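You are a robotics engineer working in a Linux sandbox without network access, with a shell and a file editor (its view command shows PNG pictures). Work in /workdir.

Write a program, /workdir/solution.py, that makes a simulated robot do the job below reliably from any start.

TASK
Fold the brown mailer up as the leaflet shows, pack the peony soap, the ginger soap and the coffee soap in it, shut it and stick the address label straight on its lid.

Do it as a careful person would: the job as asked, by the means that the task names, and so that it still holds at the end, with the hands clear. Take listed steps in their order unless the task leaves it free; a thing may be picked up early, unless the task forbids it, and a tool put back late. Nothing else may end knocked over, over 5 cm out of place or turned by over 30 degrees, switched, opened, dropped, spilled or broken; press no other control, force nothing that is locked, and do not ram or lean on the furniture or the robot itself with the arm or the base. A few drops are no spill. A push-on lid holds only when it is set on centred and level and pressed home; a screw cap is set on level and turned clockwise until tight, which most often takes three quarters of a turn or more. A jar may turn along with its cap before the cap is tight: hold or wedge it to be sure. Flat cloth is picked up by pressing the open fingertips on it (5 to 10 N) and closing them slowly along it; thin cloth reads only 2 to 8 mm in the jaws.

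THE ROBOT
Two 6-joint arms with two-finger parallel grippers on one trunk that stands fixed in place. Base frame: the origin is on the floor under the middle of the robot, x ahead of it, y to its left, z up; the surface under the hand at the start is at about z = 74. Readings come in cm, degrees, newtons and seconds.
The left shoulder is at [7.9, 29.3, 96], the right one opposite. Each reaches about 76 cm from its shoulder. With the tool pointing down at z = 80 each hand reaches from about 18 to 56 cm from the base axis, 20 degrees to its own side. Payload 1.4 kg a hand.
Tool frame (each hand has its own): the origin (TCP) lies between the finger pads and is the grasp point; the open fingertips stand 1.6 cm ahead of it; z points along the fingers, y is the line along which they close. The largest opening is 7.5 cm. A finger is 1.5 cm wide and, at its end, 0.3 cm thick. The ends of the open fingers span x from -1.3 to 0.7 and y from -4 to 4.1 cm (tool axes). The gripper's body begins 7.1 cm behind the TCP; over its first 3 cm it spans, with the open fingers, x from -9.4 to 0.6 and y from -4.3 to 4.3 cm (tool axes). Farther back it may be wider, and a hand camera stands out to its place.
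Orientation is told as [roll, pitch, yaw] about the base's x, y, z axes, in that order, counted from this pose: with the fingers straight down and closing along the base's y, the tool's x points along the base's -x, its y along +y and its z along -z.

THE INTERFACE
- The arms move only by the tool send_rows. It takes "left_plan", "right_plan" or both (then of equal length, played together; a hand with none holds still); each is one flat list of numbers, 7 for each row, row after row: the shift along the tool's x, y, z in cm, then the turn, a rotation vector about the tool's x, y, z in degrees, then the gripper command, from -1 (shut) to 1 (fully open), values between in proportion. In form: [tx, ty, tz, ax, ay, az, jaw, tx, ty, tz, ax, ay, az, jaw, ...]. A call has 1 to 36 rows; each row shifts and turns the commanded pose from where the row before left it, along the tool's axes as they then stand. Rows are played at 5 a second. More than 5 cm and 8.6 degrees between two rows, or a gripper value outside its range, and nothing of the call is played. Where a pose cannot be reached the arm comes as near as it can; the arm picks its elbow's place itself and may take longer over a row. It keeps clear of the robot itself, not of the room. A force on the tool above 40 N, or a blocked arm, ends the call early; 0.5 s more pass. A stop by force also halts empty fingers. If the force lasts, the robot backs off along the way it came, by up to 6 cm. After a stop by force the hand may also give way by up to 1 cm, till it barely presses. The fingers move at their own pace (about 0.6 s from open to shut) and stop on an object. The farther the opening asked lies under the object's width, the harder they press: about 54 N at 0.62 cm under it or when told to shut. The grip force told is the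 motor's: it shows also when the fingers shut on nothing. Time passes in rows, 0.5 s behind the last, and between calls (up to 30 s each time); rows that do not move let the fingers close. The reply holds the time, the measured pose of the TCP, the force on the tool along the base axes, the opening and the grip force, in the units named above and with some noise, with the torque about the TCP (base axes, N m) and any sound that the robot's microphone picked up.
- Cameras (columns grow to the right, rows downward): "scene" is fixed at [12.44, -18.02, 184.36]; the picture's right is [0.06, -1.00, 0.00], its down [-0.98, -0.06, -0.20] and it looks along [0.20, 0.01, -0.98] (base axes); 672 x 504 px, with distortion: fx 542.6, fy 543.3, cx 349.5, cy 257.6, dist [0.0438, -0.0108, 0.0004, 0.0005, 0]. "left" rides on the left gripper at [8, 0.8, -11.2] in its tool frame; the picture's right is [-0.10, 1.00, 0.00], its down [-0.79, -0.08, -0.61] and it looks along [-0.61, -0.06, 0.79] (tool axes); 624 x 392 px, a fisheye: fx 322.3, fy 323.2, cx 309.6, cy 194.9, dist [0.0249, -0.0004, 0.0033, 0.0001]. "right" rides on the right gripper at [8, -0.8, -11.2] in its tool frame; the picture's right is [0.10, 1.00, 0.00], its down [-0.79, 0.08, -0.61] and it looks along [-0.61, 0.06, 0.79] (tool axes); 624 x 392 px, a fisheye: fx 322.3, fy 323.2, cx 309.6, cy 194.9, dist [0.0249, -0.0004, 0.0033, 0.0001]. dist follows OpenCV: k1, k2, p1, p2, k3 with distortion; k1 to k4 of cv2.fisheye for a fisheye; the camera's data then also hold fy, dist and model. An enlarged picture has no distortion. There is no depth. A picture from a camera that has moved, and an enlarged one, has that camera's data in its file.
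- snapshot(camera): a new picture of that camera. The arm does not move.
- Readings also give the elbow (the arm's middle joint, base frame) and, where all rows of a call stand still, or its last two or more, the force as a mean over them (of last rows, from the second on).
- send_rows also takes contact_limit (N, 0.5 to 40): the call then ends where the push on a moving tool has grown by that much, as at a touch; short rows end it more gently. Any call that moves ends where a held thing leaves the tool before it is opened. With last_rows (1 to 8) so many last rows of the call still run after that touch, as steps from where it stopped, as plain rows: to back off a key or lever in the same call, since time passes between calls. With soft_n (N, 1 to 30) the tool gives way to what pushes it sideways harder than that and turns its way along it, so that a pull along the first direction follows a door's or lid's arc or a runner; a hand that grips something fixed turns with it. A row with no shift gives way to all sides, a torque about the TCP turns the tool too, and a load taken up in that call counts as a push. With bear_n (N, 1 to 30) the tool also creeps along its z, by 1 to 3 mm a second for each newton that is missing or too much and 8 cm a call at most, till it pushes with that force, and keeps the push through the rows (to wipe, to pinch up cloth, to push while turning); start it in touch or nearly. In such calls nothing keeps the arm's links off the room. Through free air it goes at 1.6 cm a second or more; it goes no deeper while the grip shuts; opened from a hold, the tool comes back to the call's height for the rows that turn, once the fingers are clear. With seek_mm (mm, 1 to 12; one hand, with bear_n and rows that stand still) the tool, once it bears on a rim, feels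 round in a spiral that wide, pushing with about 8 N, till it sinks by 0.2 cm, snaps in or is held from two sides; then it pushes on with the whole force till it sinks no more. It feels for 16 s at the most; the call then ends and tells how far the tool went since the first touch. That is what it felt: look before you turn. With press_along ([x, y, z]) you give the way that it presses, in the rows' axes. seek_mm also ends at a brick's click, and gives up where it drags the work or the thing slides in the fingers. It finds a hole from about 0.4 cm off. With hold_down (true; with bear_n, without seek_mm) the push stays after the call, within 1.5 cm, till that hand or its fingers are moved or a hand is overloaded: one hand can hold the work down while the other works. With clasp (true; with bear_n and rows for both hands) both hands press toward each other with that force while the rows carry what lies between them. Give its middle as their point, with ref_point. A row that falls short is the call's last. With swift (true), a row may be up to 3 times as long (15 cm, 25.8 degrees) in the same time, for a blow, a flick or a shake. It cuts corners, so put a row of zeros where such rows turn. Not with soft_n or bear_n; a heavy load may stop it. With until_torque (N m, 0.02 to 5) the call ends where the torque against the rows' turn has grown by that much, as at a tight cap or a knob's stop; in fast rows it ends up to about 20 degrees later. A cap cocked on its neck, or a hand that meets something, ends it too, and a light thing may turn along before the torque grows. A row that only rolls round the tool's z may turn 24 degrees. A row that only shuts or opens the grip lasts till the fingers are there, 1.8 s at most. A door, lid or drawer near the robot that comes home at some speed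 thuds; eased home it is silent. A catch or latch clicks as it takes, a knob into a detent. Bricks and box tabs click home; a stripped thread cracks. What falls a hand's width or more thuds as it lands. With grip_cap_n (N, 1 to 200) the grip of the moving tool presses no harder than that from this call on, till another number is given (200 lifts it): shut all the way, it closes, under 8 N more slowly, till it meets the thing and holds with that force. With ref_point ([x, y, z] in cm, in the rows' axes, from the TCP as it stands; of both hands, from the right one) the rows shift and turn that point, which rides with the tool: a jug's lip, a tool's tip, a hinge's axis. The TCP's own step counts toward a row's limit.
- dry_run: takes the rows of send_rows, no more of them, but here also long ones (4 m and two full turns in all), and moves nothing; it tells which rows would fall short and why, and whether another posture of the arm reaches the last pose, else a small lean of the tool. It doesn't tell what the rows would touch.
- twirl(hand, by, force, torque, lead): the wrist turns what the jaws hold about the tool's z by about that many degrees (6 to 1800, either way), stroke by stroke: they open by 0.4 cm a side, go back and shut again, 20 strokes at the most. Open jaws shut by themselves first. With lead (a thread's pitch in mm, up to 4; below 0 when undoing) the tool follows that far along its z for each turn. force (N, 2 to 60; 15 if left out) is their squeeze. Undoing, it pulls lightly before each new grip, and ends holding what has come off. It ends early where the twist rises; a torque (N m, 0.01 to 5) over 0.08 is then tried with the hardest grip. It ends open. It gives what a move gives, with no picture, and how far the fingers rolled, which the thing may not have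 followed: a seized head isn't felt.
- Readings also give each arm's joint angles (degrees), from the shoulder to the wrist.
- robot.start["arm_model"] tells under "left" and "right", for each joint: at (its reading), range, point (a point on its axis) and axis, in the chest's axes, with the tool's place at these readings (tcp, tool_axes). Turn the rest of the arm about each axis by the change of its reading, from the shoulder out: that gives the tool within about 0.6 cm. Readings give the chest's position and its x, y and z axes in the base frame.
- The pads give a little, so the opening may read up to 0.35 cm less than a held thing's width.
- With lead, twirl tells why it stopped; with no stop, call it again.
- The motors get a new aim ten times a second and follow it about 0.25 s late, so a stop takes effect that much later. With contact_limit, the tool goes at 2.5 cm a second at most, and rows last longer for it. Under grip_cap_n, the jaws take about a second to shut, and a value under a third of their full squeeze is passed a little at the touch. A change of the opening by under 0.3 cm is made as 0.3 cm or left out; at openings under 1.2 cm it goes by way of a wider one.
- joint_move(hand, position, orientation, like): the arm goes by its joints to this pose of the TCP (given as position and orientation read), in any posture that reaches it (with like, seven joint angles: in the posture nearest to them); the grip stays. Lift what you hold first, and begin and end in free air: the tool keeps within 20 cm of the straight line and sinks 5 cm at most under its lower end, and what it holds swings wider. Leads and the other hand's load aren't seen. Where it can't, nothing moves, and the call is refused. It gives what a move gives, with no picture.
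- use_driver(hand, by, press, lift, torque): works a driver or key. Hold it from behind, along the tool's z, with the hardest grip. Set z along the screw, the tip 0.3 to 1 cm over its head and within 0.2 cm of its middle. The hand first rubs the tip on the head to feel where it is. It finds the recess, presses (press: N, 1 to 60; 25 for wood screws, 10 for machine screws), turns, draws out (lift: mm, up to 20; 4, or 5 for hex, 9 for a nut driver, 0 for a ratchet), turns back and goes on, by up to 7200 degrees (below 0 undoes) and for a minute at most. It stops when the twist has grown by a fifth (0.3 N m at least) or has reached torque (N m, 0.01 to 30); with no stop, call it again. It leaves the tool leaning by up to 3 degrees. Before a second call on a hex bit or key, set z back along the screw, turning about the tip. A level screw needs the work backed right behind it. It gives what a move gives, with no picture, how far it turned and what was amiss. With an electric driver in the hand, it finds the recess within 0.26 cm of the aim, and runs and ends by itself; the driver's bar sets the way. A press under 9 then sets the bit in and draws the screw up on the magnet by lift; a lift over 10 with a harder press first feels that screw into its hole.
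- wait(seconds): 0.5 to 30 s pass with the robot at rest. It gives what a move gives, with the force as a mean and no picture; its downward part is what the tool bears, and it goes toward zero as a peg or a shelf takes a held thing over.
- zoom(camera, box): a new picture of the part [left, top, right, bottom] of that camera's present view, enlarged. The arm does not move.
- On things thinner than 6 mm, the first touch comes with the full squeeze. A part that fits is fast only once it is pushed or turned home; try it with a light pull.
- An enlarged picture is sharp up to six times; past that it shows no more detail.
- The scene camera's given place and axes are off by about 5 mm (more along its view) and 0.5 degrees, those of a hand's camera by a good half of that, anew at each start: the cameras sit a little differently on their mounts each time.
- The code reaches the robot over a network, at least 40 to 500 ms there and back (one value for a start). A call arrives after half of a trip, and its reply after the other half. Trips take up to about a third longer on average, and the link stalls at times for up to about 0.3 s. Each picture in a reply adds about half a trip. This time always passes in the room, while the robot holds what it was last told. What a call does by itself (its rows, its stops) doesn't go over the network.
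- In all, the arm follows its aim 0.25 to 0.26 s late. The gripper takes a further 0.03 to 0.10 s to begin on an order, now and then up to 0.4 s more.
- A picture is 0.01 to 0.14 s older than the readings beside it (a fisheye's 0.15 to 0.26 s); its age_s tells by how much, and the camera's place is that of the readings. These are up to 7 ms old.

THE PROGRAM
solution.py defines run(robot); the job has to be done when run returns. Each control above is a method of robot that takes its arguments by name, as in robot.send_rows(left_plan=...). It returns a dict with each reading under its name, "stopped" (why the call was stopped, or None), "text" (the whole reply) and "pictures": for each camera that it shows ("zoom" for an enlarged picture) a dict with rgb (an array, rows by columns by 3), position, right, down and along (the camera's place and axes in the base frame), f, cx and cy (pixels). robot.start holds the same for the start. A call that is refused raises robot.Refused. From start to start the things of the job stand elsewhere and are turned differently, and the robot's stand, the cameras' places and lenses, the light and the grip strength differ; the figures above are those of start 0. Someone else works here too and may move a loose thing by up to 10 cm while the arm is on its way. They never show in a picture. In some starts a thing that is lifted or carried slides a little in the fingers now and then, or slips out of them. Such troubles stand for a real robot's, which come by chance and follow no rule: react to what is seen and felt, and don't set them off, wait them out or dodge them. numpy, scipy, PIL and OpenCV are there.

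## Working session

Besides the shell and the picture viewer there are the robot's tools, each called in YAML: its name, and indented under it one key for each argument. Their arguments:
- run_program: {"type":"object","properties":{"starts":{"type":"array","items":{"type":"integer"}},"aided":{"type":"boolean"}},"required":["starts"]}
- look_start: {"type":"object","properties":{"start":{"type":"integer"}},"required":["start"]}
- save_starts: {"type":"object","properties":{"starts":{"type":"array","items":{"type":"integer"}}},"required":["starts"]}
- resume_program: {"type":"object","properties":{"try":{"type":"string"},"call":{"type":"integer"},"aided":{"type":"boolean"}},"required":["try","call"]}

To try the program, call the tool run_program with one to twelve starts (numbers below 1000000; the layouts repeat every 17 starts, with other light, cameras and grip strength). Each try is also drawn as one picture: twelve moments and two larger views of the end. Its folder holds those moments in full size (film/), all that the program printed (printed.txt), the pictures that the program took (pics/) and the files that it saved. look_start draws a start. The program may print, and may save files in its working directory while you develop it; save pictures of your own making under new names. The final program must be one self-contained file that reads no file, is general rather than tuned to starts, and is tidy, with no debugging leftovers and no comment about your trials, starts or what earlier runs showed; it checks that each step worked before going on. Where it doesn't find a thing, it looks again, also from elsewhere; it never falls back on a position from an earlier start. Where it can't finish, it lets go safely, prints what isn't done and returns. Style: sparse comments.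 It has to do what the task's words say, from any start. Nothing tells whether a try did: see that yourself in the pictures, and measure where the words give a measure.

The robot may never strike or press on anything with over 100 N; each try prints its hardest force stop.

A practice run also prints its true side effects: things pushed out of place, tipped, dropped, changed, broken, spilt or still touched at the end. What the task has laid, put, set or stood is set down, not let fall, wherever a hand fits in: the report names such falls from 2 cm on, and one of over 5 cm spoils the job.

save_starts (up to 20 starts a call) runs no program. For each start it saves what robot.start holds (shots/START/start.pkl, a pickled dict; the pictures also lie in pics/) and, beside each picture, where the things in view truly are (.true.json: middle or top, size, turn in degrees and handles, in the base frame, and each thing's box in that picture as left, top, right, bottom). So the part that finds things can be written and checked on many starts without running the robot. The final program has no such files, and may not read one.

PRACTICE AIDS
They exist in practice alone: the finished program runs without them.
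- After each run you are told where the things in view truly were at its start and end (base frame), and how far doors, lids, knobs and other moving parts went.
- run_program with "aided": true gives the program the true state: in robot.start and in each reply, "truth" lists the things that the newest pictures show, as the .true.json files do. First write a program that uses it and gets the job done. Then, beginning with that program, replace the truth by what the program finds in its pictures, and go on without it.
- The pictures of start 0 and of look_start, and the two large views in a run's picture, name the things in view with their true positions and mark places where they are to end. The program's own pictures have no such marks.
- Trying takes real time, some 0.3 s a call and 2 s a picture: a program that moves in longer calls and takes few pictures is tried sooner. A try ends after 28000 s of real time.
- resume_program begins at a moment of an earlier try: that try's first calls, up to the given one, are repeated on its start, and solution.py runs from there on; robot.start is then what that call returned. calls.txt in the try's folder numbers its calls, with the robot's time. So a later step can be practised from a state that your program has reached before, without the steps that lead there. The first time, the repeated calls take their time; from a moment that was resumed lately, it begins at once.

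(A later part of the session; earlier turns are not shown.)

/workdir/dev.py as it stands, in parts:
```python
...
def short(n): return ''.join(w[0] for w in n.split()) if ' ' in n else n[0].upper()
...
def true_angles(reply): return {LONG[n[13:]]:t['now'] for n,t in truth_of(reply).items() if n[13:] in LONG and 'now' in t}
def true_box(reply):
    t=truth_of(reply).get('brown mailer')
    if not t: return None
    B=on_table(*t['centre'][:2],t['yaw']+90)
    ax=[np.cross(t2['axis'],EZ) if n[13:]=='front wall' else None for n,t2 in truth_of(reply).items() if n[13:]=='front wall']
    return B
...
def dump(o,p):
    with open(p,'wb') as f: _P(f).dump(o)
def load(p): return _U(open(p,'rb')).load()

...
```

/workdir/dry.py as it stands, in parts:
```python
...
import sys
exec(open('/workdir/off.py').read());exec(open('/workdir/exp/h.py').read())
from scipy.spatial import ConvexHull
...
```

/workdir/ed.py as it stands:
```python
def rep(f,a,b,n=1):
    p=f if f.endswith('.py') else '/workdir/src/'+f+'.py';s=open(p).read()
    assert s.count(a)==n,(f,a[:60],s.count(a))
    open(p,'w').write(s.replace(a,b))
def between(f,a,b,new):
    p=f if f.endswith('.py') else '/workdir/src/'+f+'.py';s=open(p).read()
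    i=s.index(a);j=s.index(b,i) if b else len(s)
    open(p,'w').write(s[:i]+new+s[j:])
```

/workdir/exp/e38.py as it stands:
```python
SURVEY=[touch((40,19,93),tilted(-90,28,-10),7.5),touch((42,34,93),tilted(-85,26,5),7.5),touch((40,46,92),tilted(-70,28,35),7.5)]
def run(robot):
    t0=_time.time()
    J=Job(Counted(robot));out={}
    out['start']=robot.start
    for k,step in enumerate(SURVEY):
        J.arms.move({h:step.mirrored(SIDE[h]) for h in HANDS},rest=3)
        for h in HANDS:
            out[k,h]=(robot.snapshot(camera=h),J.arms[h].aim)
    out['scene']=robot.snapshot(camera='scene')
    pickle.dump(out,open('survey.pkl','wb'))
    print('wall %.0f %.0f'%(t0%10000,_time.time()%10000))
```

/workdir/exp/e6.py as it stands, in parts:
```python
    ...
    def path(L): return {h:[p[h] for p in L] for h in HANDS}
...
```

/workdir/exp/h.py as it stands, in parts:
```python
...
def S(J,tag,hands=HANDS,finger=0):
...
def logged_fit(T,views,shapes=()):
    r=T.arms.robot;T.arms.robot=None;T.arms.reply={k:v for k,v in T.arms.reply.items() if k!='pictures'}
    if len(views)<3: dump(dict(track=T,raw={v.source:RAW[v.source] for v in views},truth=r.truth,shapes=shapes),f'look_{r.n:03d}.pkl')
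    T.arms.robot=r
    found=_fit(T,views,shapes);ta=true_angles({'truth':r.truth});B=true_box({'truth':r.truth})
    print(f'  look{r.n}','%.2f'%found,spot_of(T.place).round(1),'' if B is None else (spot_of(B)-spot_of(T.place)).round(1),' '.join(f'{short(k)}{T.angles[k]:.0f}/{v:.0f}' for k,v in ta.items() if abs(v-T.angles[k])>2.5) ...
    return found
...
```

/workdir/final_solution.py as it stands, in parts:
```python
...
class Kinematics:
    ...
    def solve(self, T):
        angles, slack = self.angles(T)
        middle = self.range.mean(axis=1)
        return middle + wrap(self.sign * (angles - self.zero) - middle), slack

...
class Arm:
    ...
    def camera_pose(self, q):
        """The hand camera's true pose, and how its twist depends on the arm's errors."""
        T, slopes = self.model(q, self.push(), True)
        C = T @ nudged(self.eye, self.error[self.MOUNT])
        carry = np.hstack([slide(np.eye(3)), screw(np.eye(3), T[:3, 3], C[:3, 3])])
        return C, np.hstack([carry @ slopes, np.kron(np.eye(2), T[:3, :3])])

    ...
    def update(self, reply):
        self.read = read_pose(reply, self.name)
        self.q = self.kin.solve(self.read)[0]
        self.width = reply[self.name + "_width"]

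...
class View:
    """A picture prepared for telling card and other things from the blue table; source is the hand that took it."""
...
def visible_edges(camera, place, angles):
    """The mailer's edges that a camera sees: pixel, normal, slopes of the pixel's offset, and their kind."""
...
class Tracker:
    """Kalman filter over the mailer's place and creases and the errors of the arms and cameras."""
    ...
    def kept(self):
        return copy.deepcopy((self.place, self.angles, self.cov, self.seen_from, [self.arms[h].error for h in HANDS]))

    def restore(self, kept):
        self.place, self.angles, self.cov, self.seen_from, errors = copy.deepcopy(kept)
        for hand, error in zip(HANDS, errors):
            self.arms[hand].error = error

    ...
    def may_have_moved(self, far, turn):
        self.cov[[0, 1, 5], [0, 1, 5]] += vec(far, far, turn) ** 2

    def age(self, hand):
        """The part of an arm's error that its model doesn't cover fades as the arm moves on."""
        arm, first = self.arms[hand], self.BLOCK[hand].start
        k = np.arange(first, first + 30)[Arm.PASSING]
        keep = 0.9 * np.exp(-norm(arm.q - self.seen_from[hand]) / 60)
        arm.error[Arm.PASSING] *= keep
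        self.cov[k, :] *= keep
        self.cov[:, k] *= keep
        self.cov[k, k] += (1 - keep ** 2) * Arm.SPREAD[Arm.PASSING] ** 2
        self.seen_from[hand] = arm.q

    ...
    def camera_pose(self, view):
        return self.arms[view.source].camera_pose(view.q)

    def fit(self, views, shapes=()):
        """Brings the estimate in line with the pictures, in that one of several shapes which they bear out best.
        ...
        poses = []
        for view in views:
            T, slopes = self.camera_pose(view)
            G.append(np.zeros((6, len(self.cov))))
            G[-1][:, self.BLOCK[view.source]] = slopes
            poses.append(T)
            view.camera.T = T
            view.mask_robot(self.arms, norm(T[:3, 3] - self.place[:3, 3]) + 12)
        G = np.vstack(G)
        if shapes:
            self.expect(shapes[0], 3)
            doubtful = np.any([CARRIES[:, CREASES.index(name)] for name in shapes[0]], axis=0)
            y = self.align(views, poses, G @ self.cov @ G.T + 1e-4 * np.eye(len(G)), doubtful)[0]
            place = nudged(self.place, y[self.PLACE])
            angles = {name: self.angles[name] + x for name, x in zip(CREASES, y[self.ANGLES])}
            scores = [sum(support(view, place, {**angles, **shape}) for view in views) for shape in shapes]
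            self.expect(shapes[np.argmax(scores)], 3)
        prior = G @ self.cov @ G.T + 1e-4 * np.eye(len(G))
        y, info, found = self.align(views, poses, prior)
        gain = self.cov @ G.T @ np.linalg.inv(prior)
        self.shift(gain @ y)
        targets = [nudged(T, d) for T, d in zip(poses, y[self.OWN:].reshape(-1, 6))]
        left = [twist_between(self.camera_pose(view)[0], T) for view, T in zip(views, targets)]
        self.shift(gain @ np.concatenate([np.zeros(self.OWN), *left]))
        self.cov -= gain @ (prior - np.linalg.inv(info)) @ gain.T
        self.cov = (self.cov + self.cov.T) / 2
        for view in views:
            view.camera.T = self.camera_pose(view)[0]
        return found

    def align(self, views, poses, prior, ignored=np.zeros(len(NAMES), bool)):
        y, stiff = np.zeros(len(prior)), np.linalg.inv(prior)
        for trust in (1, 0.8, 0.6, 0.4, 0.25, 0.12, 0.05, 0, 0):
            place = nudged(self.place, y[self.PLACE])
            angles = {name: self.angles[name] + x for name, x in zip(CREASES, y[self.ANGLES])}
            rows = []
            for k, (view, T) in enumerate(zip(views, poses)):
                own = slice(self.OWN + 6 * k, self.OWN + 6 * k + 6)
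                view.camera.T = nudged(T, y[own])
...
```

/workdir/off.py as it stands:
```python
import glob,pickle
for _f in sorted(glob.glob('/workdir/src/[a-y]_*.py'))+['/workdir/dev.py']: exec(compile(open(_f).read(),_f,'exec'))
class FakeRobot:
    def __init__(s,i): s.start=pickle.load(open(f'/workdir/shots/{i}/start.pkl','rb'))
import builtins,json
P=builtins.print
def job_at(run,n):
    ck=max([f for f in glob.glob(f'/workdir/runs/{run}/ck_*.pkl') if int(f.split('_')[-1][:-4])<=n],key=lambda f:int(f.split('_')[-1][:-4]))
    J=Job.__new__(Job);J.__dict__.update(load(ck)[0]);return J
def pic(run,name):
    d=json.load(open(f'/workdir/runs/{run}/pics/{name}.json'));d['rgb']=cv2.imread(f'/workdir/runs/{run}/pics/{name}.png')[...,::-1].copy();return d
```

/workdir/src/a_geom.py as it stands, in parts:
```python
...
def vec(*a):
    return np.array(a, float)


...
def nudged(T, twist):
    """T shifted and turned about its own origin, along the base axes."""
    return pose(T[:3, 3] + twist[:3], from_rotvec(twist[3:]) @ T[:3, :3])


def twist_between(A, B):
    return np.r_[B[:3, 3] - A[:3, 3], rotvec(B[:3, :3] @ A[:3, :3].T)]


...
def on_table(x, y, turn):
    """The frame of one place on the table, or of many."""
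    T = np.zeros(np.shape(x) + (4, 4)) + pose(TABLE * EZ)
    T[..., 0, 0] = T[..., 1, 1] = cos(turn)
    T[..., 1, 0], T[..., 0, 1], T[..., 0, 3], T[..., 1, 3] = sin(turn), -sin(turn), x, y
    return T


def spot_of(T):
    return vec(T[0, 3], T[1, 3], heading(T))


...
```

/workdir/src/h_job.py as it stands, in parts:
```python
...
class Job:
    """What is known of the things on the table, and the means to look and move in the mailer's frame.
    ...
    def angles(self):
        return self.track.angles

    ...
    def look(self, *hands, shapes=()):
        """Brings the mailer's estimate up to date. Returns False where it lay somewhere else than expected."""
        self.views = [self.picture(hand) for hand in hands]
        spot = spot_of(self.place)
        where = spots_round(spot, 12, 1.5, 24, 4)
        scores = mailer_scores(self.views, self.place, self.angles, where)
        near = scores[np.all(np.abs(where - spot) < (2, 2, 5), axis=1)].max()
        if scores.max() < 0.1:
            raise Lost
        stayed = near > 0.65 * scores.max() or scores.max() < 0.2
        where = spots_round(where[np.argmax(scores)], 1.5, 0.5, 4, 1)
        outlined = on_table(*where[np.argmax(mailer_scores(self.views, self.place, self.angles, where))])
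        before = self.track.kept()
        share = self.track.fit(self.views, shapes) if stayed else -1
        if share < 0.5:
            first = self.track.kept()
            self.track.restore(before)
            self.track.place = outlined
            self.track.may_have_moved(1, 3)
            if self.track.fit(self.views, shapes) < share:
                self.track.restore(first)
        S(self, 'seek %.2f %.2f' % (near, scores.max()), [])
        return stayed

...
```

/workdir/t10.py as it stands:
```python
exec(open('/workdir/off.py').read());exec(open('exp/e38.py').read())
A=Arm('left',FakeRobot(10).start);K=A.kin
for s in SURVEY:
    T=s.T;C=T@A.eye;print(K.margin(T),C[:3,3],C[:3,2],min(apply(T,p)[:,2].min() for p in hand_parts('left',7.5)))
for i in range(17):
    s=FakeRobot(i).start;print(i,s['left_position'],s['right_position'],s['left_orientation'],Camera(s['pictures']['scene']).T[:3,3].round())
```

View /tmp/m.png

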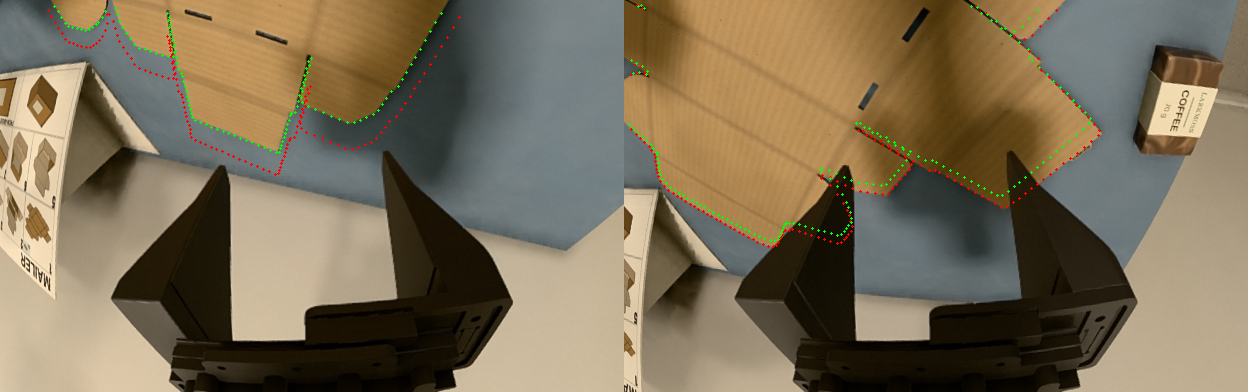

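```bash
cd /workdir && cat > /tmp/e.py <<'E'
exec(open('/workdir/ed.py').read())
rep('e_track','''    def age(self, hand):''','''    def doubt(self, hand):
        block = self.BLOCK[hand]
        self.cov[block, block] += np.diag(np.r_[[0.6] * 6, [0.2] * 3, [0] * 9, [0.25] * 3, [0.3] * 3, [0] * 6] ** 2)

    def age(self, hand):''')
rep('e_track','''        G = np.vstack(G)
''','''        G = np.vstack(G)
        # The arm's model is less exact where the elbow is almost straight.
        stretched = [np.interp(view.q[2], (30, 48), (1, 0)) for view in views]
        noise = np.diag(np.r_[np.zeros(self.OWN), np.outer(stretched, [0.6] * 3 + [1] * 3).ravel()] ** 2 + 1e-4)
''')
rep('e_track','G @ self.cov @ G.T + 1e-4 * np.eye(len(G)), doubtful','G @ self.cov @ G.T + noise, doubtful')
rep('e_track','prior = G @ self.cov @ G.T + 1e-4 * np.eye(len(G))','prior = G @ self.cov @ G.T + noise')
rep('e_track','''        targets = [nudged(T, d) for T, d in zip(poses, y[self.OWN:].reshape(-1, 6))]''','''        explained = y - noise @ np.linalg.solve(prior, y)
        targets = [nudged(T, d) for T, d in zip(poses, explained[self.OWN:].reshape(-1, 6))]''')
between('h_job','''        before = self.track.kept()
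''','''        S(self, 'seek''','''        before, fits = self.track.kept(), []
        trials = [(self.place, (0, 0), ())] * int(stayed) + [(outlined, (1, 3), ())]
        for place, moved, doubted in trials + [(*trials[0][:2], hands)]:
            self.track.restore(before)
            self.track.place = place
            self.track.may_have_moved(*moved)
            for hand in doubted:
                self.track.doubt(hand)
            share = self.track.fit(self.views, shapes)
            fits.append((share - 0.15 * bool(fits), self.track.kept()))
            if share > (0.5 if len(fits) == 1 else 0.7):
                break
        self.track.restore(max(fits, key=lambda fit: fit[0])[1])
        for view in self.views:
            view.camera.T = self.track.camera_pose(view)[0]
''')
E
python3 /tmp/e.py; cat ed.py; grep -n "def look" -A36 src/h_job.py
```

```text
def rep(f,a,b,n=1):
    p=f if f.endswith('.py') else '/workdir/src/'+f+'.py';s=open(p).read()
    assert s.count(a)==n,(f,a[:60],s.count(a))
    open(p,'w').write(s.replace(a,b))
def between(f,a,b,new):
    p=f if f.endswith('.py') else '/workdir/src/'+f+'.py';s=open(p).read()
    i=s.index(a);j=s.index(b,i) if b else len(s)
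    open(p,'w').write(s[:i]+new+s[j:])
96:    def look(self, *hands, shapes=()):
97-        """Brings the mailer's estimate up to date. Returns False where it lay somewhere else than expected."""
98-        self.views = [self.picture(hand) for hand in hands]
99-        spot = spot_of(self.place)
100-        where = spots_round(spot, 12, 1.5, 24, 4)
101-        scores = mailer_scores(self.views, self.place, self.angles, where)
102-        near = scores[np.all(np.abs(where - spot) < (2, 2, 5), axis=1)].max()
103-        if scores.max() < 0.1:
104-            raise Lost
105-        stayed = near > 0.65 * scores.max() or scores.max() < 0.2
106-        where = spots_round(where[np.argmax(scores)], 1.5, 0.5, 4, 1)
107-        outlined = on_table(*where[np.argmax(mailer_scores(self.views, self.place, self.angles, where))])
108-        before, fits = self.track.kept(), []
109-        trials = [(self.place, (0, 0), ())] * int(stayed) + [(outlined, (1, 3), ())]
110-        for place, moved, doubted in trials + [(*trials[0][:2], hands)]:
111-            self.track.restore(before)
112-            self.track.place = place
113-            self.track.may_have_moved(*moved)
114-            for hand in doubted:
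115-                self.track.doubt(hand)
116-            share = self.track.fit(self.views, shapes)
117-            fits.append((share - 0.15 * bool(fits), self.track.kept()))
118-            if share > (0.5 if len(fits) == 1 else 0.7):
119-                break
120-        self.track.restore(max(fits, key=lambda fit: fit[0])[1])
121-        for view in self.views:
122-            view.camera.T = self.track.camera_pose(view)[0]
123-        S(self, 'seek %.2f %.2f' % (near, scores.max()), [])
124-        return stayed
125-
126-    def measure(self, hand, name, angles):
127-        self.look(hand, shapes=[{name: a} for a in angles])
128-        return self.angles[name]
129-
130-    def move(self, paths, **options):
131-        paths = {h: [step.mirrored(SIDE[h]) for step in as_steps(p)] for h, p in paths.items()}
132-        return self.arms.move(paths, self.place, **options)
```

```bash
cd /workdir && cat > /tmp/t9.py <<'E'
exec(open('/workdir/off.py').read())
import sys
def S(*a,**k): pass
_f=Tracker.fit;SH=[]
def fit(T,v,s=()):
    r=_f(T,v,s);SH.append(round(r,2));return r
Tracker.fit=fit
def test(run,n,reset=False):
    d=load(f'runs/{run}/look_{n:03d}.pkl');T=d['track'];B=true_box({'truth':d['truth']});ta=true_angles({'truth':d['truth']})
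    if reset:
        T.place=nudged(B,[-.3,.1,0,0,0,-.5]);T.cov[:6,:]=0;T.cov[:,:6]=0;T.cov[range(6),range(6)]=vec(.3,.3,.01,.01,.01,1)**2
        T.angles.update({k:v for k,v in ta.items() if not any(k in s for s in d['shapes'])})
    J=Job.__new__(Job);J.track=T;J.arms=T.arms;J.picture=lambda h:View(h,d['raw'][h],T.arms)
    at={h:T.arms[h].at for h in d['raw']};SH.clear()
    try: st=J.look(*d['raw'],shapes=d['shapes'])
    except Lost: st='lost'
    P(run,n,st,SH,'box err',(spot_of(B)-spot_of(T.place)).round(1),[twist_between(at[h],T.arms[h].at).round(1) for h in at],' '.join(f'{short(k)}{T.angles[k]:.0f}/{v:.0f}' for k,v in ta.items() if abs(v-T.angles[k])>4))
for n in (118,126,128,136,138,144,146,154,170,178,190,196): test('096_start19',n,True)
for run,ns in (('20',(327,)),('22',(343,)),('24',(383,)),('27',(52,)),('28',(116,245,396,415)),('32',(380,)),('48',(536,))):
    for n in ns: test('096_start'+run,n)
E
python3 /tmp/t9.py; grep -n -B3 -A3 "look415\|look245" runs/096_start28/log.txt | cut -c1-220; grep -n -B3 -A5 "look536" runs/096_start48/log.txt | cut -c1-220
```

```text
096_start19 118 True [np.float64(0.77)] box err [0.5 0.  0.3] [array([ 0.2,  0.1,  0.1, -0.3, -0.2, -0. ])] 
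096_start19 126 True [np.float64(0.05), np.float64(0.29), np.float64(0.89)] box err [-0.   0.  -0.1] [array([-0.6,  0.1, -1. ,  0.1,  0.7,  0.2])] 
096_start19 128 True [np.float64(0.05), np.float64(0.2), np.float64(0.89)] box err [ 0.  -0.   0.1] [array([-0.8,  0.1, -1.1, -0.1,  0.7,  0.2])] 
096_start19 136 True [np.float64(0.16), np.float64(0.22), np.float64(0.87)] box err [-0.   0.   0.3] [array([-0.7,  0.2, -1.1, -0.3,  0.6,  0.5])] 
096_start19 138 True [np.float64(0.1), np.float64(0.08), np.float64(0.76)] box err [ 0.1 -0.   0.5] [array([-0.6,  0.2, -1.1,  0.1,  1. ,  0.6])] 
096_start19 144 True [np.float64(0.07), np.float64(0.21), np.float64(0.8)] box err [ 0.1 -0.   0.5] [array([-0.4,  0.2, -0.9, -0.1,  0.6,  0.6])] 
096_start19 146 True [np.float64(0.08), np.float64(0.08), np.float64(0.75)] box err [ 0.1 -0.   0.3] [array([-0.6,  0.2, -1.2, -0. ,  0.7,  0.5])] 
096_start19 154 True [np.float64(0.69)] box err [-0.1  0.   0.4] [array([-0.2,  0.2, -0.1, -0.2,  0.1,  0.3])] ri11/1
096_start19 170 True [np.float64(0.08), np.float64(0.63), np.float64(0.78)] box err [ 0.1 -0.   0.4] [array([-0.4,  0.2, -0.9, -0. ,  0.4,  0.7])] 
096_start19 178 True [np.float64(0.77)] box err [ 0.2 -0.1  0.2] [array([-0.1, -0. ,  0. , -0.1, -0.1, -0. ])] 
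096_start19 190 True [np.float64(0.04), np.float64(0.21), np.float64(0.79)] box err [0.1 0.1 0. ] [array([-0.5,  0.3, -1.1,  0.3,  1. ,  0.3])] 
096_start19 196 True [np.float64(0.07), np.float64(0.2), np.float64(0.75)] box err [0. 0. 0.] [array([-0.6,  0.2, -1. ,  0.3,  0.8,  0.3])] 
096_start20 327 False [np.float64(0.16), np.float64(0.22)] box err [ 0.6 14.1  0. ] [array([-0., -0.,  0.,  0.,  0.,  0.])] T120/115
096_start22 343 False [np.float64(0.15), np.float64(0.18)] box err [ 2.2 12.7 15.1] [array([ 0., -0., -0., -0.,  0., -0.])] L-1/5
096_start24 383 False [np.float64(0.2), np.float64(0.21)] box err [ 3.2 14.9 11.5] [array([ 0., -0., -0.,  0.,  0., -0.])] L-2/4
096_start27 52 True [np.float64(0.61)] box err [ 0.6 -1.9  0.8] [array([-0. ,  0. , -0.2, -0.1,  0.3,  0. ])] 
096_start28 116 True [np.float64(0.79)] box err [ 0.   0.3 -1.3] [array([ 0., -0.,  0., -0.,  0., -0.])] 
096_start28 245 True [np.float64(0.56)] box err [ 0.1  0.5 -0. ] [array([-0., -0.,  0., -0.,  0.,  0.])] rbe97/91 li64/29 B89/85 lt39/22 L-0/-5
096_start28 396 False [np.float64(0.22), np.float64(0.23)] box err [ 1.2 15.6 10.5] [array([ 0., -0.,  0., -0.,  0., -0.])] T121/115 L-1/4
096_start28 415 True [np.float64(0.27), np.float64(0.27), np.float64(0.41)] box err [0.4 0.3 1.8] [array([-0., -0.,  0.,  0., -0.,  0.]), array([ 0. ,  0. ,  0. ,  0. ,  0.1, -0.1])] 
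096_start32 380 True [np.float64(0.42), np.float64(0.18), np.float64(0.48)] box err [ 1.2  0.  -0.7] [array([-0., -0.,  0., -0.,  0., -0.])] L-0/4
096_start48 536 True [np.float64(0.46), np.float64(0.47), np.float64(0.74)] box err [-0.2 -0.2 -0.2] [array([-0.3, -0.1, -0.8, -1.3,  0.7,  0.1])] 
168-press l[ 1.2 12.4 0.2] e[-1.3 2.3 -1.5][3. 3. 4.] x[-8. -1. -9.] w1.0 g3 M[-1.1 -1.9] -8 lbe108 lfe107 lt43 
169-      tab 3.91 9.30 [91.6, 43.0, 29.1]
170-release l[ 2.1 12.1 1.2] e[-0.4 2.3 -0.5][2. 1. 4.] x[-7. -3. 5.] w1.3 M[-1.1 -1.9] -8 lbe111 lfe109 lt35 
171:  look245 0.28 [40.8  7.2 -2.5] [-0.5 -1.  -5.5] rbe98/91 li25/29 B88/85 ri28/26 L-0/-5
172:  look245 0.56 [40.2  5.7 -8. ] [ 0.1  0.5 -0. ] rbe97/91 li64/29 B89/85 lt39/22 L-0/-5
173-seek 0.36 0.42 M[0.1 0.5] -0 lt22 L-5 
174-arc l[1.6 8.3 8.6] e[-0.3 -0.5 0.4][-1. -0. -1.] x[ 2. -2. -2.] w4.4 M[0.1 0.6] -0 lbe90 lfe94 li39 lt32 
175-roll l[1.9 6.9 4.1] e[-0.4 0.2 -0.2][ 0. 1. -1.] x[ 5. -4. -9.] w4.4 M[0.1 0.6] -0 lbe94 li62 lt71 
--
289-  !! 407 |stopped in row 5 (right hand): the arm was blocked; the commanded pose is now the measured one
290-  !! 410 |left hand out of reach, approached as far as the arm can: row 8 (row 8: the arm would meet the robot's body; short by 2.8 cm and 6.0 degrees)
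291-pressed l[-2.5 1.8 7. ] e[ 0.9 -0.4 1. ][-1. -2. 0.] x[ 2. -2. -5.] w7.2 M[-0.9 -0.7] -5 L92 T88 
292:  look415 0.30 [36.2  0.8 -1.7] [0.3 0.2 0.7] 
293:  look415 0.27 [36.1  0.7 -2.8] [0.4 0.3 1.8] 
294-seek 0.76 0.76 M[0.3 0.2] 1 ri92 
295-== call 415 t1097 ok
296-plan M[0.3 0.2] 1  
357-seek 0.42 0.42 M[0.5 0.1] -0  
358-in fingers 1.8 0.84 {'name': 'address label', 'centre': [44.0, 6.2, 88.1], 'size': [9.0, 6.0, 0.0], 'yaw': -90.0, 'tilt': 33, 'foot_top_z': [85.3, 90.8]} M[0.5 0.1] -0  
359-== call 526 t1260 held
360:  look536 0.31 [43.2  8.1  2.6] [-0.2 -0.2 -0.6] rt90/87 ri90/93 L88/92 lt90/86 T85/88
361:  look536 0.46 [43.2  9.   2.7] [-0.2 -1.1 -0.7] rt90/87 ri90/93 L88/92 lt90/86 T85/88
362-seek 0.60 0.60 M[-0.3 -1.1] -1 ri93 
363-stuck [ 0.67 -1.88 -2.15] 1.00 M[-0.3 -1.1] -1  
364-== call 536 t1287 ok
365-ALL DONE
```

```bash
cd /workdir && grep -n -B6 -A8 "look52 " runs/096_start27/log.txt | cut -c1-220; sed -n 155,182p runs/096_start28/log.txt | cut -c1-220; sed -n 284,296p runs/096_start28/log.txt | cut -c1-260; cat src/m_label.py
```

```text
19-  look46 0.96 [39.5 -0.5 -6.2] [ 0.4 -0.3  0.2] 
20-seek 1.17 1.17 M[ 0.4 -0.3] 0  
21-  look49 0.96 [39.5 -0.5 -6.2] [ 0.4 -0.3  0.2] 
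22-seek 1.34 1.34 M[ 0.4 -0.3] 0  
23-== call 49 t119 calibrated
24-* the front flap would not lift way 11 ease 11 at [39.54 -0.49 -6.15] M[ 0.4 -0.3] 0  
25:  look52 0.34 [39.5 -0.5 -6.1] [ 0.4 -0.3  0.1] 
26:  look52 0.61 [39.3  1.1 -6.8] [ 0.6 -1.9  0.8] 
27-seek 0.29 0.35 M[ 0.8 -1.8] 1  
28-clamp r[-9.9 -3.4 0.4] e[-0.4 0.1 0.3][1. 1. 1.] x[ 1. -2. -17.] w6.4 g3 M[ 0.6 -1.7] 1  
29-rolled r[-8.3 -3.3 2.9] e[-0. 0.2 0.2][ 1. -0. -0.] x[ 0. -0. -13.] w6.2 g16 M[ 0.6 -1.7] 1 F47 
30-  !! 58 |stopped in row 12 (right hand): the force on the tool passed its limit at 40 N (the readings are from after the stop); the commanded pose is now the measured one
31-  look62 0.93 [38.8  0.2 -7.2] [ 0.9 -1.2  1.2] 
32-seek 0.38 0.38 M[ 1. -1.] 1 F16 
33-== call 62 t146 NOT DONE
34-plan [[39.0, 0.0, 0.0], [40.5, 0.0, 0.0], [40.5, 8.0, 5.0]] M[ 1. -1.] 1  
release l[ 2.3 12.5 1.4] e[-0.1 2.7 -0.3][3. 1. 5.] x[-7. -4. 5.] w1.3 M[-1.1 -1.9] -9 lbe103 lfe100 lt22 
press l[ 1.7 12.4 0.7] e[-0.7 2.1 -1. ][2. 2. 3.] x[-7. -1. -5.] w1.0 M[-1.1 -1.9] -9 lbe105 li29 lt26 
      tab 4.93 11.14 [91.1, 26.4, 29.4]
release l[ 2.2 12.2 1.3] e[-0.2 2.4 -0.4][3. 1. 4.] x[-9. -3. 7.] w1.3 M[-1.1 -1.9] -9 lbe110 lfe104 lt32 
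press l[ 1.3 12.2 0.1] e[-1.2 2.1 -1.6][1. 3. 3.] x[-11. -0. -3.] w1.0 M[-1.1 -1.9] -9 lt45 
      tab 3.89 9.12 [91.2, 44.9, 29.2]
release l[ 2.2 12.1 1.2] e[-0.2 2.3 -0.5][2. 1. 4.] x[-11. -2. 10.] w1.4 M[-1.1 -1.9] -8 lfe102 lt37 
press l[ 1.3 12.3 0.1] e[-1.2 1.8 -1.6][1. 3. 2.] x[-8. 0. -8.] w0.9 M[-1.1 -1.9] -8 lbe103 lfe98 lt41 
      tab 4.10 9.61 [90.9, 41.0, 29.2]
release l[ 2.1 12.2 1.2] e[-0.3 2.3 -0.5][3. 2. 4.] x[-6. -3. 5.] w1.3 M[-1.1 -1.9] -8 lbe106 lfe101 lt39 
press l[ 1.7 12.7 0.9] e[-0.8 2.6 -0.8][4. 2. 4.] x[-2. 1. -9.] w1.0 M[-1.1 -1.9] -8 lbe95 lfe94 lt36 
      tab 4.41 10.21 [90.6, 36.0, 29.1]
release l[ 2.1 12.2 1.3] e[-0.3 2.4 -0.4][3. 1. 4.] x[-7. -3. 5.] w1.4 M[-1.1 -1.9] -8 lbe101 lfe98 
press l[ 1.2 12.4 0.2] e[-1.3 2.3 -1.5][3. 3. 4.] x[-8. -1. -9.] w1.0 g3 M[-1.1 -1.9] -8 lbe108 lfe107 lt43 
      tab 3.91 9.30 [91.6, 43.0, 29.1]
release l[ 2.1 12.1 1.2] e[-0.4 2.3 -0.5][2. 1. 4.] x[-7. -3. 5.] w1.3 M[-1.1 -1.9] -8 lbe111 lfe109 lt35 
  look245 0.28 [40.8  7.2 -2.5] [-0.5 -1.  -5.5] rbe98/91 li25/29 B88/85 ri28/26 L-0/-5
  look245 0.56 [40.2  5.7 -8. ] [ 0.1  0.5 -0. ] rbe97/91 li64/29 B89/85 lt39/22 L-0/-5
seek 0.36 0.42 M[0.1 0.5] -0 lt22 L-5 
arc l[1.6 8.3 8.6] e[-0.3 -0.5 0.4][-1. -0. -1.] x[ 2. -2. -2.] w4.4 M[0.1 0.6] -0 lbe90 lfe94 li39 lt32 
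roll l[1.9 6.9 4.1] e[-0.4 0.2 -0.2][ 0. 1. -1.] x[ 5. -4. -9.] w4.4 M[0.1 0.6] -0 lbe94 li62 lt71 
  !! 251 |stopped in row 4 (left hand): the held thing left the tool; the commanded pose is now the measured one
roll l[ 1.8 10.2 1.8] e[-0.6 0.3 -0.2][0. 1. 0.] x[ 3. -1. -6.] w1.3 M[0.2 0.6] -0 lbe90 lfe90 li107 lt70 
felt l[ 1.8 10.5 1.7] e[-0.6 0.4 0. ][0. 1. 0.] x[ 5. -1. -8.] w0.8 g57 M[0.2 0.6] -0 li112 lt68 
  !! 254 |stopped in row 4 (left hand): the held thing left the tool; the commanded pose is now the measured one
press l[ 2.2 10.2 1.6] e[-0.2 -0.1 -0.1][-0. 0. -0.] x[ 3. -0. -12.] w1.0 M[0.7 0.5] -0 li99 lt80 |heard: click, click
      tab 10.08 0.64 [89.7, 80.3, 99.4]
release l[ 2.4 10. 1.8] e[-0. 0.1 0.1][ 0. 0. -0.] x[ 1. -0. -5.] w1.3 M[0.7 0.5] -0  
  !! 402 |stopped in row 5 (left hand): the held thing left the tool; the commanded pose is now the measured one
low44 l[-3.3 1.1 11.9] e[0.2 0.1 0. ][ 0. -1. -0.] x[ 4. 0. -4.] w3.7 g7 r[8.3 1. 4.3] e[ 1.8 -0.5 -0.2][-1. -6. -0.] x[-8. 4. 4.] w5.0 M[ 0.3 -0.6] -6 L48 
low56 l[-4.2 1.4 9.6] e[ 0.1 0.4 -0.2][ 1. -0. 0.] x[ 6. -2. -5.] w3.8 r[7.1 1.4 5.1] e[ 0.7 -0.1 0.6][ 1. -3. -0.] x[-3. -0. 2.] w5.0 M[ 0.2 -0.6] -8 L61 
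low66 l[-4.5 1.4 7.8] e[ 0.2 0.4 -0.2][ 1. -0. 0.] x[ 5. -0. -1.] w3.8 g2 r[6.7 1.6 4. ] e[ 0.2 0.1 -0.4][ 1. -1. 0.] x[-4. 0. 2.] w5.0 M[ 0.2 -0.6] -8 L70 
opened l[-0.3 1.5 9.9] e[1.5 0.5 0.4][ 0. -3. 2.] x[-4. 1. -3.] w6.8 M[-0.7 -0.5] -8 L64 T104 
  !! 407 |stopped in row 5 (right hand): the arm was blocked; the commanded pose is now the measured one
  !! 410 |left hand out of reach, approached as far as the arm can: row 8 (row 8: the arm would meet the robot's body; short by 2.8 cm and 6.0 degrees)
pressed l[-2.5 1.8 7. ] e[ 0.9 -0.4 1. ][-1. -2. 0.] x[ 2. -2. -5.] w7.2 M[-0.9 -0.7] -5 L92 T88 
  look415 0.30 [36.2  0.8 -1.7] [0.3 0.2 0.7] 
  look415 0.27 [36.1  0.7 -2.8] [0.4 0.3 1.8] 
seek 0.76 0.76 M[0.3 0.2] 1 ri92 
== call 415 t1097 ok
plan M[0.3 0.2] 1  


ON_LID = pose((0, -1, 6.9))
PINCH = vec(-1.9, 2.3, 0)
LABEL_GRASPS = [("left", yaw) for yaw in range(2, 43, 5)] + [("right", yaw) for yaw in (32, 38, 45)]


def on_label(grasp, back=0.0, opening=0.0, up=0.0, aside=0.0):
    """The step that has a near corner of the label between the fingers, in the label's frame."""
    hand, yaw = grasp
    R = rot(EZ, yaw) @ tilted(0, 66, -90)
    return touch(PINCH + (0.3 * aside, aside, up) - back * unit(R[:, 2] * (1, 1, 0)), R, opening).mirrored(SIDE[hand])


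def off_label(grasp):
    return on_label(grasp, 5, 3.8, 10, 2)


def on_stuck_label(hand, x, y, opening, force=0.0):
    """The step that presses on the label; y counts toward the hand's own side."""
    return touch((x, y, 0), tilted(-90, 20, -90), opening, force=-force * EZ).mirrored(SIDE[hand])


def label_grasp(job):
    """The grasp that reaches the feeder best; the left hand is preferred, as its side of the feeder is free."""
    def merit(grasp):
        steps = [off_label(grasp), on_label(grasp, 6, 3.8, 4), on_label(grasp), on_label(grasp, 1, 0, 9)]
        reach = job.reach(grasp[0], [step.placed(job.label) for step in steps])
        return min(reach, EASY if grasp[0] == "left" else 1) - 0.03 * abs(grasp[1] - 32)

    return max(LABEL_GRASPS, key=merit)


def search_label(job):
    """Looks for the label on its feeder, from one place after another."""
    job.rest("left")
    for step in SURVEY:
        job.arms.move({"right": step.mirrored(-1)}, rest=3)
        label, fit = sight_label(job.picture("right"), LABEL_SPOTS)
        if fit > 0.33:
            job.label, job.room.feeder = label, feeder_block(label)
            return
    raise Failed("the label is neither on its feeder nor on the lid")


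def light_on(view, label):
    return np.nanmedian(view.values(view.light, apply(label, spots((-2.2, 0.8, 1), (-3.5, 3.5, 1), (0, 0, 1)))))


def take_label(job, grasp):
    """Peels the label off its feeder. Returns False where it is to be tried anew."""
    hand = grasp[0]
    job.arms.move({OTHER[hand]: touch((34, -52, 100), tilted(20, 30, 0), OPEN) if hand == "left" else REST})
    job.arms.move({hand: [off_label(grasp), on_label(grasp, 6, 3.8, 4)]}, job.label, rest=3)
    for back, up, spread in ((3.5, 1.4, vec(2, 2, 0.5, 1.5, 1.5, 8)), (3, -0.2, vec(1, 1, 0.5, 1.5, 1.5, 3))):
        view = job.picture(hand)
        T, share = fit_label(view, job.label, spread)
        S(job, f'label {grasp} {twist_between(job.label, T)} {share:.2f}', [])
        if share < 0.6:
            job.arms.move({hand: off_label(grasp)}, job.label)
            search_label(job)
            return False
        job.label = T
        job.arms.move({hand: on_label(grasp, back, 3.8, up)}, job.label, speed=7, rest=2)
        job.arms.settle(hand)
    job.arms.move({hand: on_label(grasp, 0, 3.8, -0.2)}, job.label, speed=6, rest=1)
    job.arms.grip({hand: 0})
    S(job, 'pinched', [hand])
    job.arms.move({hand: [on_label(grasp, back, 0, up) for back, up in ((0, 1), (0.3, 2.5), (1, 5))]}, job.label, speed=4)
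    job.arms.move({hand: on_label(grasp, 1, 0, 9)}, job.label, speed=8, rest=2)
    darker = light_on(view, job.label) - light_on(job.picture(hand), job.label)
    S(job, f'darker {darker:.2f}', [])
    return not darker < 0.5


def view_lid(job, hand):
    job.arms.move({hand: lifted(on_stuck_label(hand, 1, 9, OPEN), 9 * EZ)}, job.place @ ON_LID, rest=2)
    job.track.may_have_moved(0.3, 1)
    job.look(hand)
    return job.views[0]


def turn_in_fingers(job, grasp, view):
    """How far the drooping label has turned in the fingers."""
    hand, yaw = grasp
    flat = job.arms[hand].at @ inv(on_label(grasp).T)
    guesses = [Step(turn_about(PINCH, rot(EZ, yaw) @ EX, 31) @ turn_about(PINCH, EZ, turn)) for turn in (0, -14, 14, -28, 28)]
    fits = [fit_label(view, flat @ guess.mirrored(SIDE[hand]).T, vec(1, 1, 1, 5, 5, 8)) for guess in guesses]
    label, share = max(fits, key=lambda fit: fit[1])
    R = (inv(flat) @ label)[:3, :3]
    turn = atan2(R[1, 0] - R[0, 1], R[0, 0] + R[1, 1])
    S(job, f'in fingers {turn:.1f} {share:.2f} {truth_of(tru(job)).get("address label")}', [])
    return turn if share > 0.55 else 0.0


def stick_label(job, grasp):
    """Lays the label on the lid, far end first, and holds it down while the finger under it comes out."""
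    hand, other = grasp[0], OTHER[grasp[0]]
    job.arms.move({hand: on_label(grasp, -1, 0, 9)}, job.place @ ON_LID, speed=15)
    turn = turn_in_fingers(job, grasp, view_lid(job, other))
    ckpt(job, [], 'held')
    lid = job.place @ ON_LID
    frame = lid @ turn_about(np.zeros(3), EZ, -turn)
    arc = [on_label(grasp, -0.8 * (8.3 - np.sqrt(8.3 ** 2 - min(up, 4.3) ** 2)), 0, up) for up in (5.5, 4, 2.5, 1.5, 0.7)]
    job.arms.move({hand: arc[0]}, frame, speed=8, rest=1)
    job.arms.settle(hand)
    job.arms.move({hand: arc}, frame, speed=3, rest=2)
    press = on_stuck_label(other, 0.3, 2.5, 3.2, 6)
    job.arms.move({other: [lifted(press, 3 * EZ), lifted(press, 0.7 * EZ)]}, lid, speed=8, rest=1)
    job.arms.move({other: [lifted(press, 0), press]}, lid, rest=2)
    job.arms.move({hand: [on_label(grasp, back, 1.4, 1.3) for back in (0, 0, 0, 4)]}, frame, speed=3, rest=1)
    job.arms.move({hand: [on_label(grasp, 7, 1.4, 6), on_label(grasp, 8, OPEN, 12, 8)]}, frame, speed=14)
    dabs = [lifted(press, EZ)]
    for y in (3.4, 0.8, -1.4, -3.4):
        dab = on_stuck_label(other, 0, y, 3.8, 6)
        dabs += [lifted(dab, 1.3 * EZ), lifted(dab, 0), dab, dab, lifted(dab, 0), lifted(dab, 1.3 * EZ)]
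    job.arms.move({other: dabs + [lifted(dabs[-1], 4 * EZ)]}, lid, speed=6)


class Label(Task):
    shape, trouble = SHUT, "the label is not on the lid"

    def keys(self, grasp):
        hand, other = grasp[0], OTHER[grasp[0]]
        keys = [(hand, on_label(grasp, 0, 0, up)) for up in (1.5, 9)] + [(other, on_stuck_label(other, 0, y, 3.8)) for y in (-3.4, 3.4)]
        return [(h, step.placed(ON_LID).mirrored(SIDE[h])) for h, step in keys] + list(both(beside_box(2)).items())

    def way(self, job, spot):
        return label_grasp(job)

    def ease(self, job, where):
        grasp = label_grasp(job)
        self.ways = [grasp]
        steps = on_label(grasp, 0, 3), on_label(grasp, 3, 3, 1.4)
        hand = np.vstack([apply(job.label @ step.T, hand_points(grasp[0], 3)) for step in steps])
        seen_from_box = np.array([apply(inv(T), hand) for T in on_table(*where.T)])
        return np.minimum(super().ease(job, where), 8 * WALLS.distance(seen_from_box).min(axis=1) + 2)

    def done(self, job):
        return job.labelled

    def attempt(self, job, grasp):
        if take_label(job, grasp):
            stick_label(job, grasp)
            label, share = fit_label(view_lid(job, OTHER[grasp[0]]), job.place @ ON_LID, vec(2, 2, 0.1, 0.5, 0.5, 8))
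            S(job, f'stuck {spot_of(inv(job.place) @ label)} {share:.2f}', [])
            job.labelled = share > 0.4
            if job.labelled and abs(heading(inv(job.place) @ label)) > 5:
                print("The label is not straight.")
```

```bash
cd /workdir && python3 - <<'E'
s=open('/tmp/t9.py').read()
s=s[:s.index('for n in (118')]+'''
test('096_start27',52,True)
d=load('runs/096_start27/look_052.pkl');T=d['track'];B=true_box({'truth':d['truth']})
h=list(d['raw'])[0];v=View(h,d['raw'][h],T.arms);im=np.ascontiguousarray(v.camera.rgb.copy())
for pl,col in ((on_table(39.54,-.49,-6.15),(255,0,0)),(T.place,(0,255,0))):
    for uv in visible_edges(v.camera,pl,T.angles)[0]: cv2.circle(im,tuple(np.int32(uv)),1,col,-1)
cv2.imwrite('/tmp/m.png',cv2.resize(im,None,fx=1.6,fy=1.6)[...,::-1]);P(v.q)
'''
open('/tmp/t10.py','w').write(s)
E
python3 /tmp/t10.py
```

```text
096_start27 52 True [np.float64(0.81)] box err [ 0.6 -0.4  0.7] [array([ 0.1, -0.3, -0.3, -0.2,  0.4, -0.1])] 
[ 53.12  32.09 114.14   8.94  78.57 -31.54]
```

View /tmp/m.png

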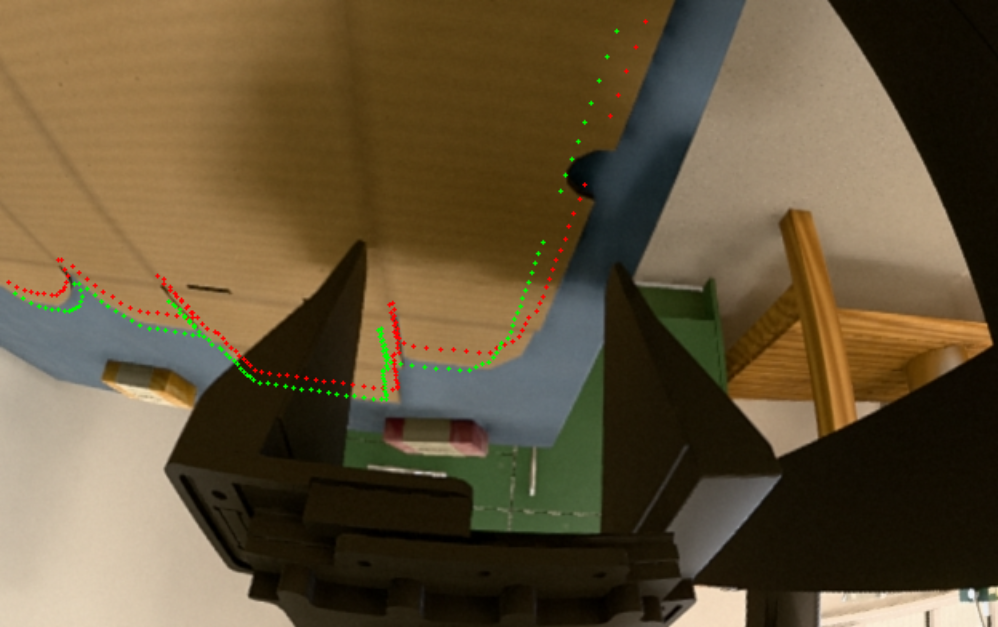

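```bash
cd /workdir && cat > /tmp/e.py <<'E'
exec(open('/workdir/ed.py').read())
between('h_job','''        before, fits = self.track.kept(), []
''','''        S(self, 'seek''','''        if stayed:
            trials = [(self.place, (0, 0), (), 0), (outlined, (1, 3), (), 0.15), (self.place, (0.3, 1), hands, 0.19)]
        else:
            trials = [(outlined, (1, 3), (), 0), (outlined, (1, 3), hands, 0.15)]
        self.track.fit_best(self.views, shapes, trials)
''')
rep('e_track','''    def align(self''','''    def fit_best(self, views, shapes, trials):
        """Fits on the first assumption or, where that goes badly, on the best one.

        An assumption is a place of the mailer, how far off that may be, the arms in doubt and a handicap.
        """
        before, fits = self.kept(), []
        for place, moved, doubted, handicap in trials:
            self.restore(before)
            self.place = place
            self.may_have_moved(*moved)
            for hand in doubted:
                self.doubt(hand)
            fits.append((self.fit(views, shapes) - handicap, self.kept()))
            if fits[0][0] > 0.6:
                return
        self.restore(max(fits, key=lambda fit: fit[0])[1])
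        for view in views:
            view.camera.T = self.camera_pose(view)[0]

    def align(self''')
rep('exp/h.py','''    if len(views)<3: dump(''','''    if len(views)<3 and not _os.path.exists(f'look_{r.n:03d}.pkl'): dump(''')
E
python3 /tmp/e.py; python3 - <<'E'
s=open('/tmp/t9.py').read()
s=s[:s.index('for n in (118')]+'''
for n in (126,144,190): test('096_start19',n,True)
for run in ('096_start22','096_start24','096_start28','096_start48','096_start32','096_start27'):
    L=open(f'runs/{run}/log.txt').read()
    for n,sh in re.findall(r'  look(\\d+) (0\\.\\d+).*\\nseek',L):
        if float(sh)<0.62: test(run,int(n))
'''
s=s.replace('round(r,2)','round(float(r),2)')
open('/tmp/t10.py','w').write(s)
E
python3 /tmp/t10.py
```

```text
096_start19 126 True [0.05, 0.29, 0.89] box err [-0.2  0.  -0.1] [array([-0.5,  0. , -1. ,  0.1,  0.7,  0.3])] 
096_start19 144 True [0.07, 0.21, 0.79] box err [-0.   0.   0.6] [array([-0.4,  0.2, -0.9, -0.1,  0.6,  0.6])] 
096_start19 190 True [0.04, 0.21, 0.79] box err [-0.   0.1  0. ] [array([-0.5,  0.2, -1.1,  0.3,  0.9,  0.3])] 
096_start22 275 True [0.59, 0.63, 0.67] box err [ 0.6  0.  -0. ] [array([-0.1, -0.1, -0.1,  0.3,  0.1, -0.3])] 
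096_start22 306 True [0.6] box err [ 0.6  0.  -0.2] [array([ 0., -0.,  0.,  0., -0., -0.])] 
096_start22 376 True [0.52, 0.52, 0.52] box err [0.8 0.1 0.1] [array([ 0.,  0., -0.,  0., -0., -0.])] 
096_start24 306 True [0.58, 0.6, 0.59] box err [ 0.2  0.1 -0.1] [array([-0.1, -0.2, -0.1,  0. ,  0.1, -0.2])] 
096_start24 326 True [0.58, 0.58, 0.56] box err [ 0.2  0.  -0.1] [array([ 0.,  0.,  0.,  0., -0., -0.])] 
096_start24 341 True [0.53, 0.58, 0.56] box err [ 0.2 -0.1  0. ] [array([-0. , -0. ,  0. ,  0. , -0. , -0.1])] 
096_start28 210 True [0.58, 0.59, 0.6] box err [0.3 0.1 0.1] [array([-0. , -0. , -0. , -0.1,  0.1,  0.1])] rbe98/90
096_start28 245 True [0.56, 0.58, 0.54] box err [ 0.1  0.5 -0. ] [array([-0., -0.,  0., -0.,  0.,  0.])] rbe97/91 li64/29 B89/85 lt39/22 L-0/-5
096_start28 331 True [0.61] box err [-0.  -0.  -0.2] [array([-0.1, -0.1, -0.2,  0.1,  0.1, -0.2])] 
096_start28 346 True [0.58, 0.6, 0.6] box err [-0.1 -0.1 -0.1] [array([ 0. , -0.1,  0. ,  0. , -0. , -0.1])] 
096_start28 361 True [0.52, 0.53, 0.58] box err [-0.   0.  -0.1] [array([ 0.,  0.,  0.,  0., -0.,  0.])] 
096_start28 415 True [0.27, 0.27, 0.41] box err [0.4 0.3 1.8] [array([-0., -0.,  0.,  0., -0.,  0.]), array([ 0. ,  0. ,  0. ,  0. ,  0.1, -0.1])] 
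096_start28 431 True [0.53, 0.53, 0.57] box err [ 0.3  0.2 -0. ] [array([ 0. ,  0. , -0.1,  0. ,  0. , -0. ])] 
096_start48 286 True [0.56, 0.53, 0.52] box err [ 0.7  0.1 -0.8] [array([-0. , -0. ,  0. ,  0. ,  0.1, -0. ])] rbe98/85 rfe98/92 rw-0/-4 L-0/-8
096_start48 398 True [0.53, 0.53, 0.6] box err [ 0.1 -0.   0.3] [array([-0.1, -0.1, -0.1,  0.2,  0.1, -0.1])] 
096_start48 414 True [0.55, 0.53, 0.59] box err [ 0.2 -0.1  0.3] [array([-0. , -0. , -0. ,  0. , -0. , -0.1])] 
096_start48 440 True [0.53, 0.55, 0.56] box err [ 0.1 -0.1  0.3] [array([ 0., -0.,  0.,  0., -0., -0.])] 
096_start48 512 True [0.58, 0.58, 0.64] box err [ 0.1  0.1 -0.4] [array([ 0. ,  0.1,  0. ,  0.1, -0. , -0. ]), array([-0. , -0.1, -0. , -0.1, -0. ,  0.1])] 
096_start48 536 True [0.46, 0.47, 0.73] box err [-0.2 -0.2 -0.2] [array([-0.3, -0.1, -0.8, -1.3,  0.7,  0.1])] 
096_start32 323 True [0.6] box err [ 0.5 -0.   0.4] [array([ 0., -0.,  0.,  0., -0., -0.])] 
096_start32 339 True [0.58, 0.6, 0.61] box err [0.6 0.  0.3] [array([ 0.,  0.,  0.,  0.,  0., -0.])] 
096_start32 413 True [0.57, 0.56, 0.57] box err [ 0.8  0.1 -0.4] [array([ 0. , -0. , -0.1, -0. , -0. , -0. ])] 
096_start27 52 True [0.61] box err [ 0.6 -1.9  0.8] [array([-0. ,  0. , -0.2, -0.1,  0.3,  0. ])] 
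096_start27 200 True [0.61] box err [ 0.5 -0.4  0.2] [array([ 0. , -0. ,  0. , -0. , -0.1,  0. ])] rbe97/89
096_start27 291 True [0.6, 0.59, 0.62] box err [ 0.3 -0.3 -0.2] [array([-0.1, -0.1, -0.2,  0. ,  0.2, -0.2])] 
096_start27 346 True [0.57, 0.56, 0.57] box err [ 0.4 -0.3  0.1] [array([ 0., -0.,  0.,  0., -0., -0.])] 
096_start27 418 True [0.54, 0.54, 0.55] box err [ 0.7 -0.2  0.6] [array([ 0., -0., -0., -0.,  0., -0.])] 
```

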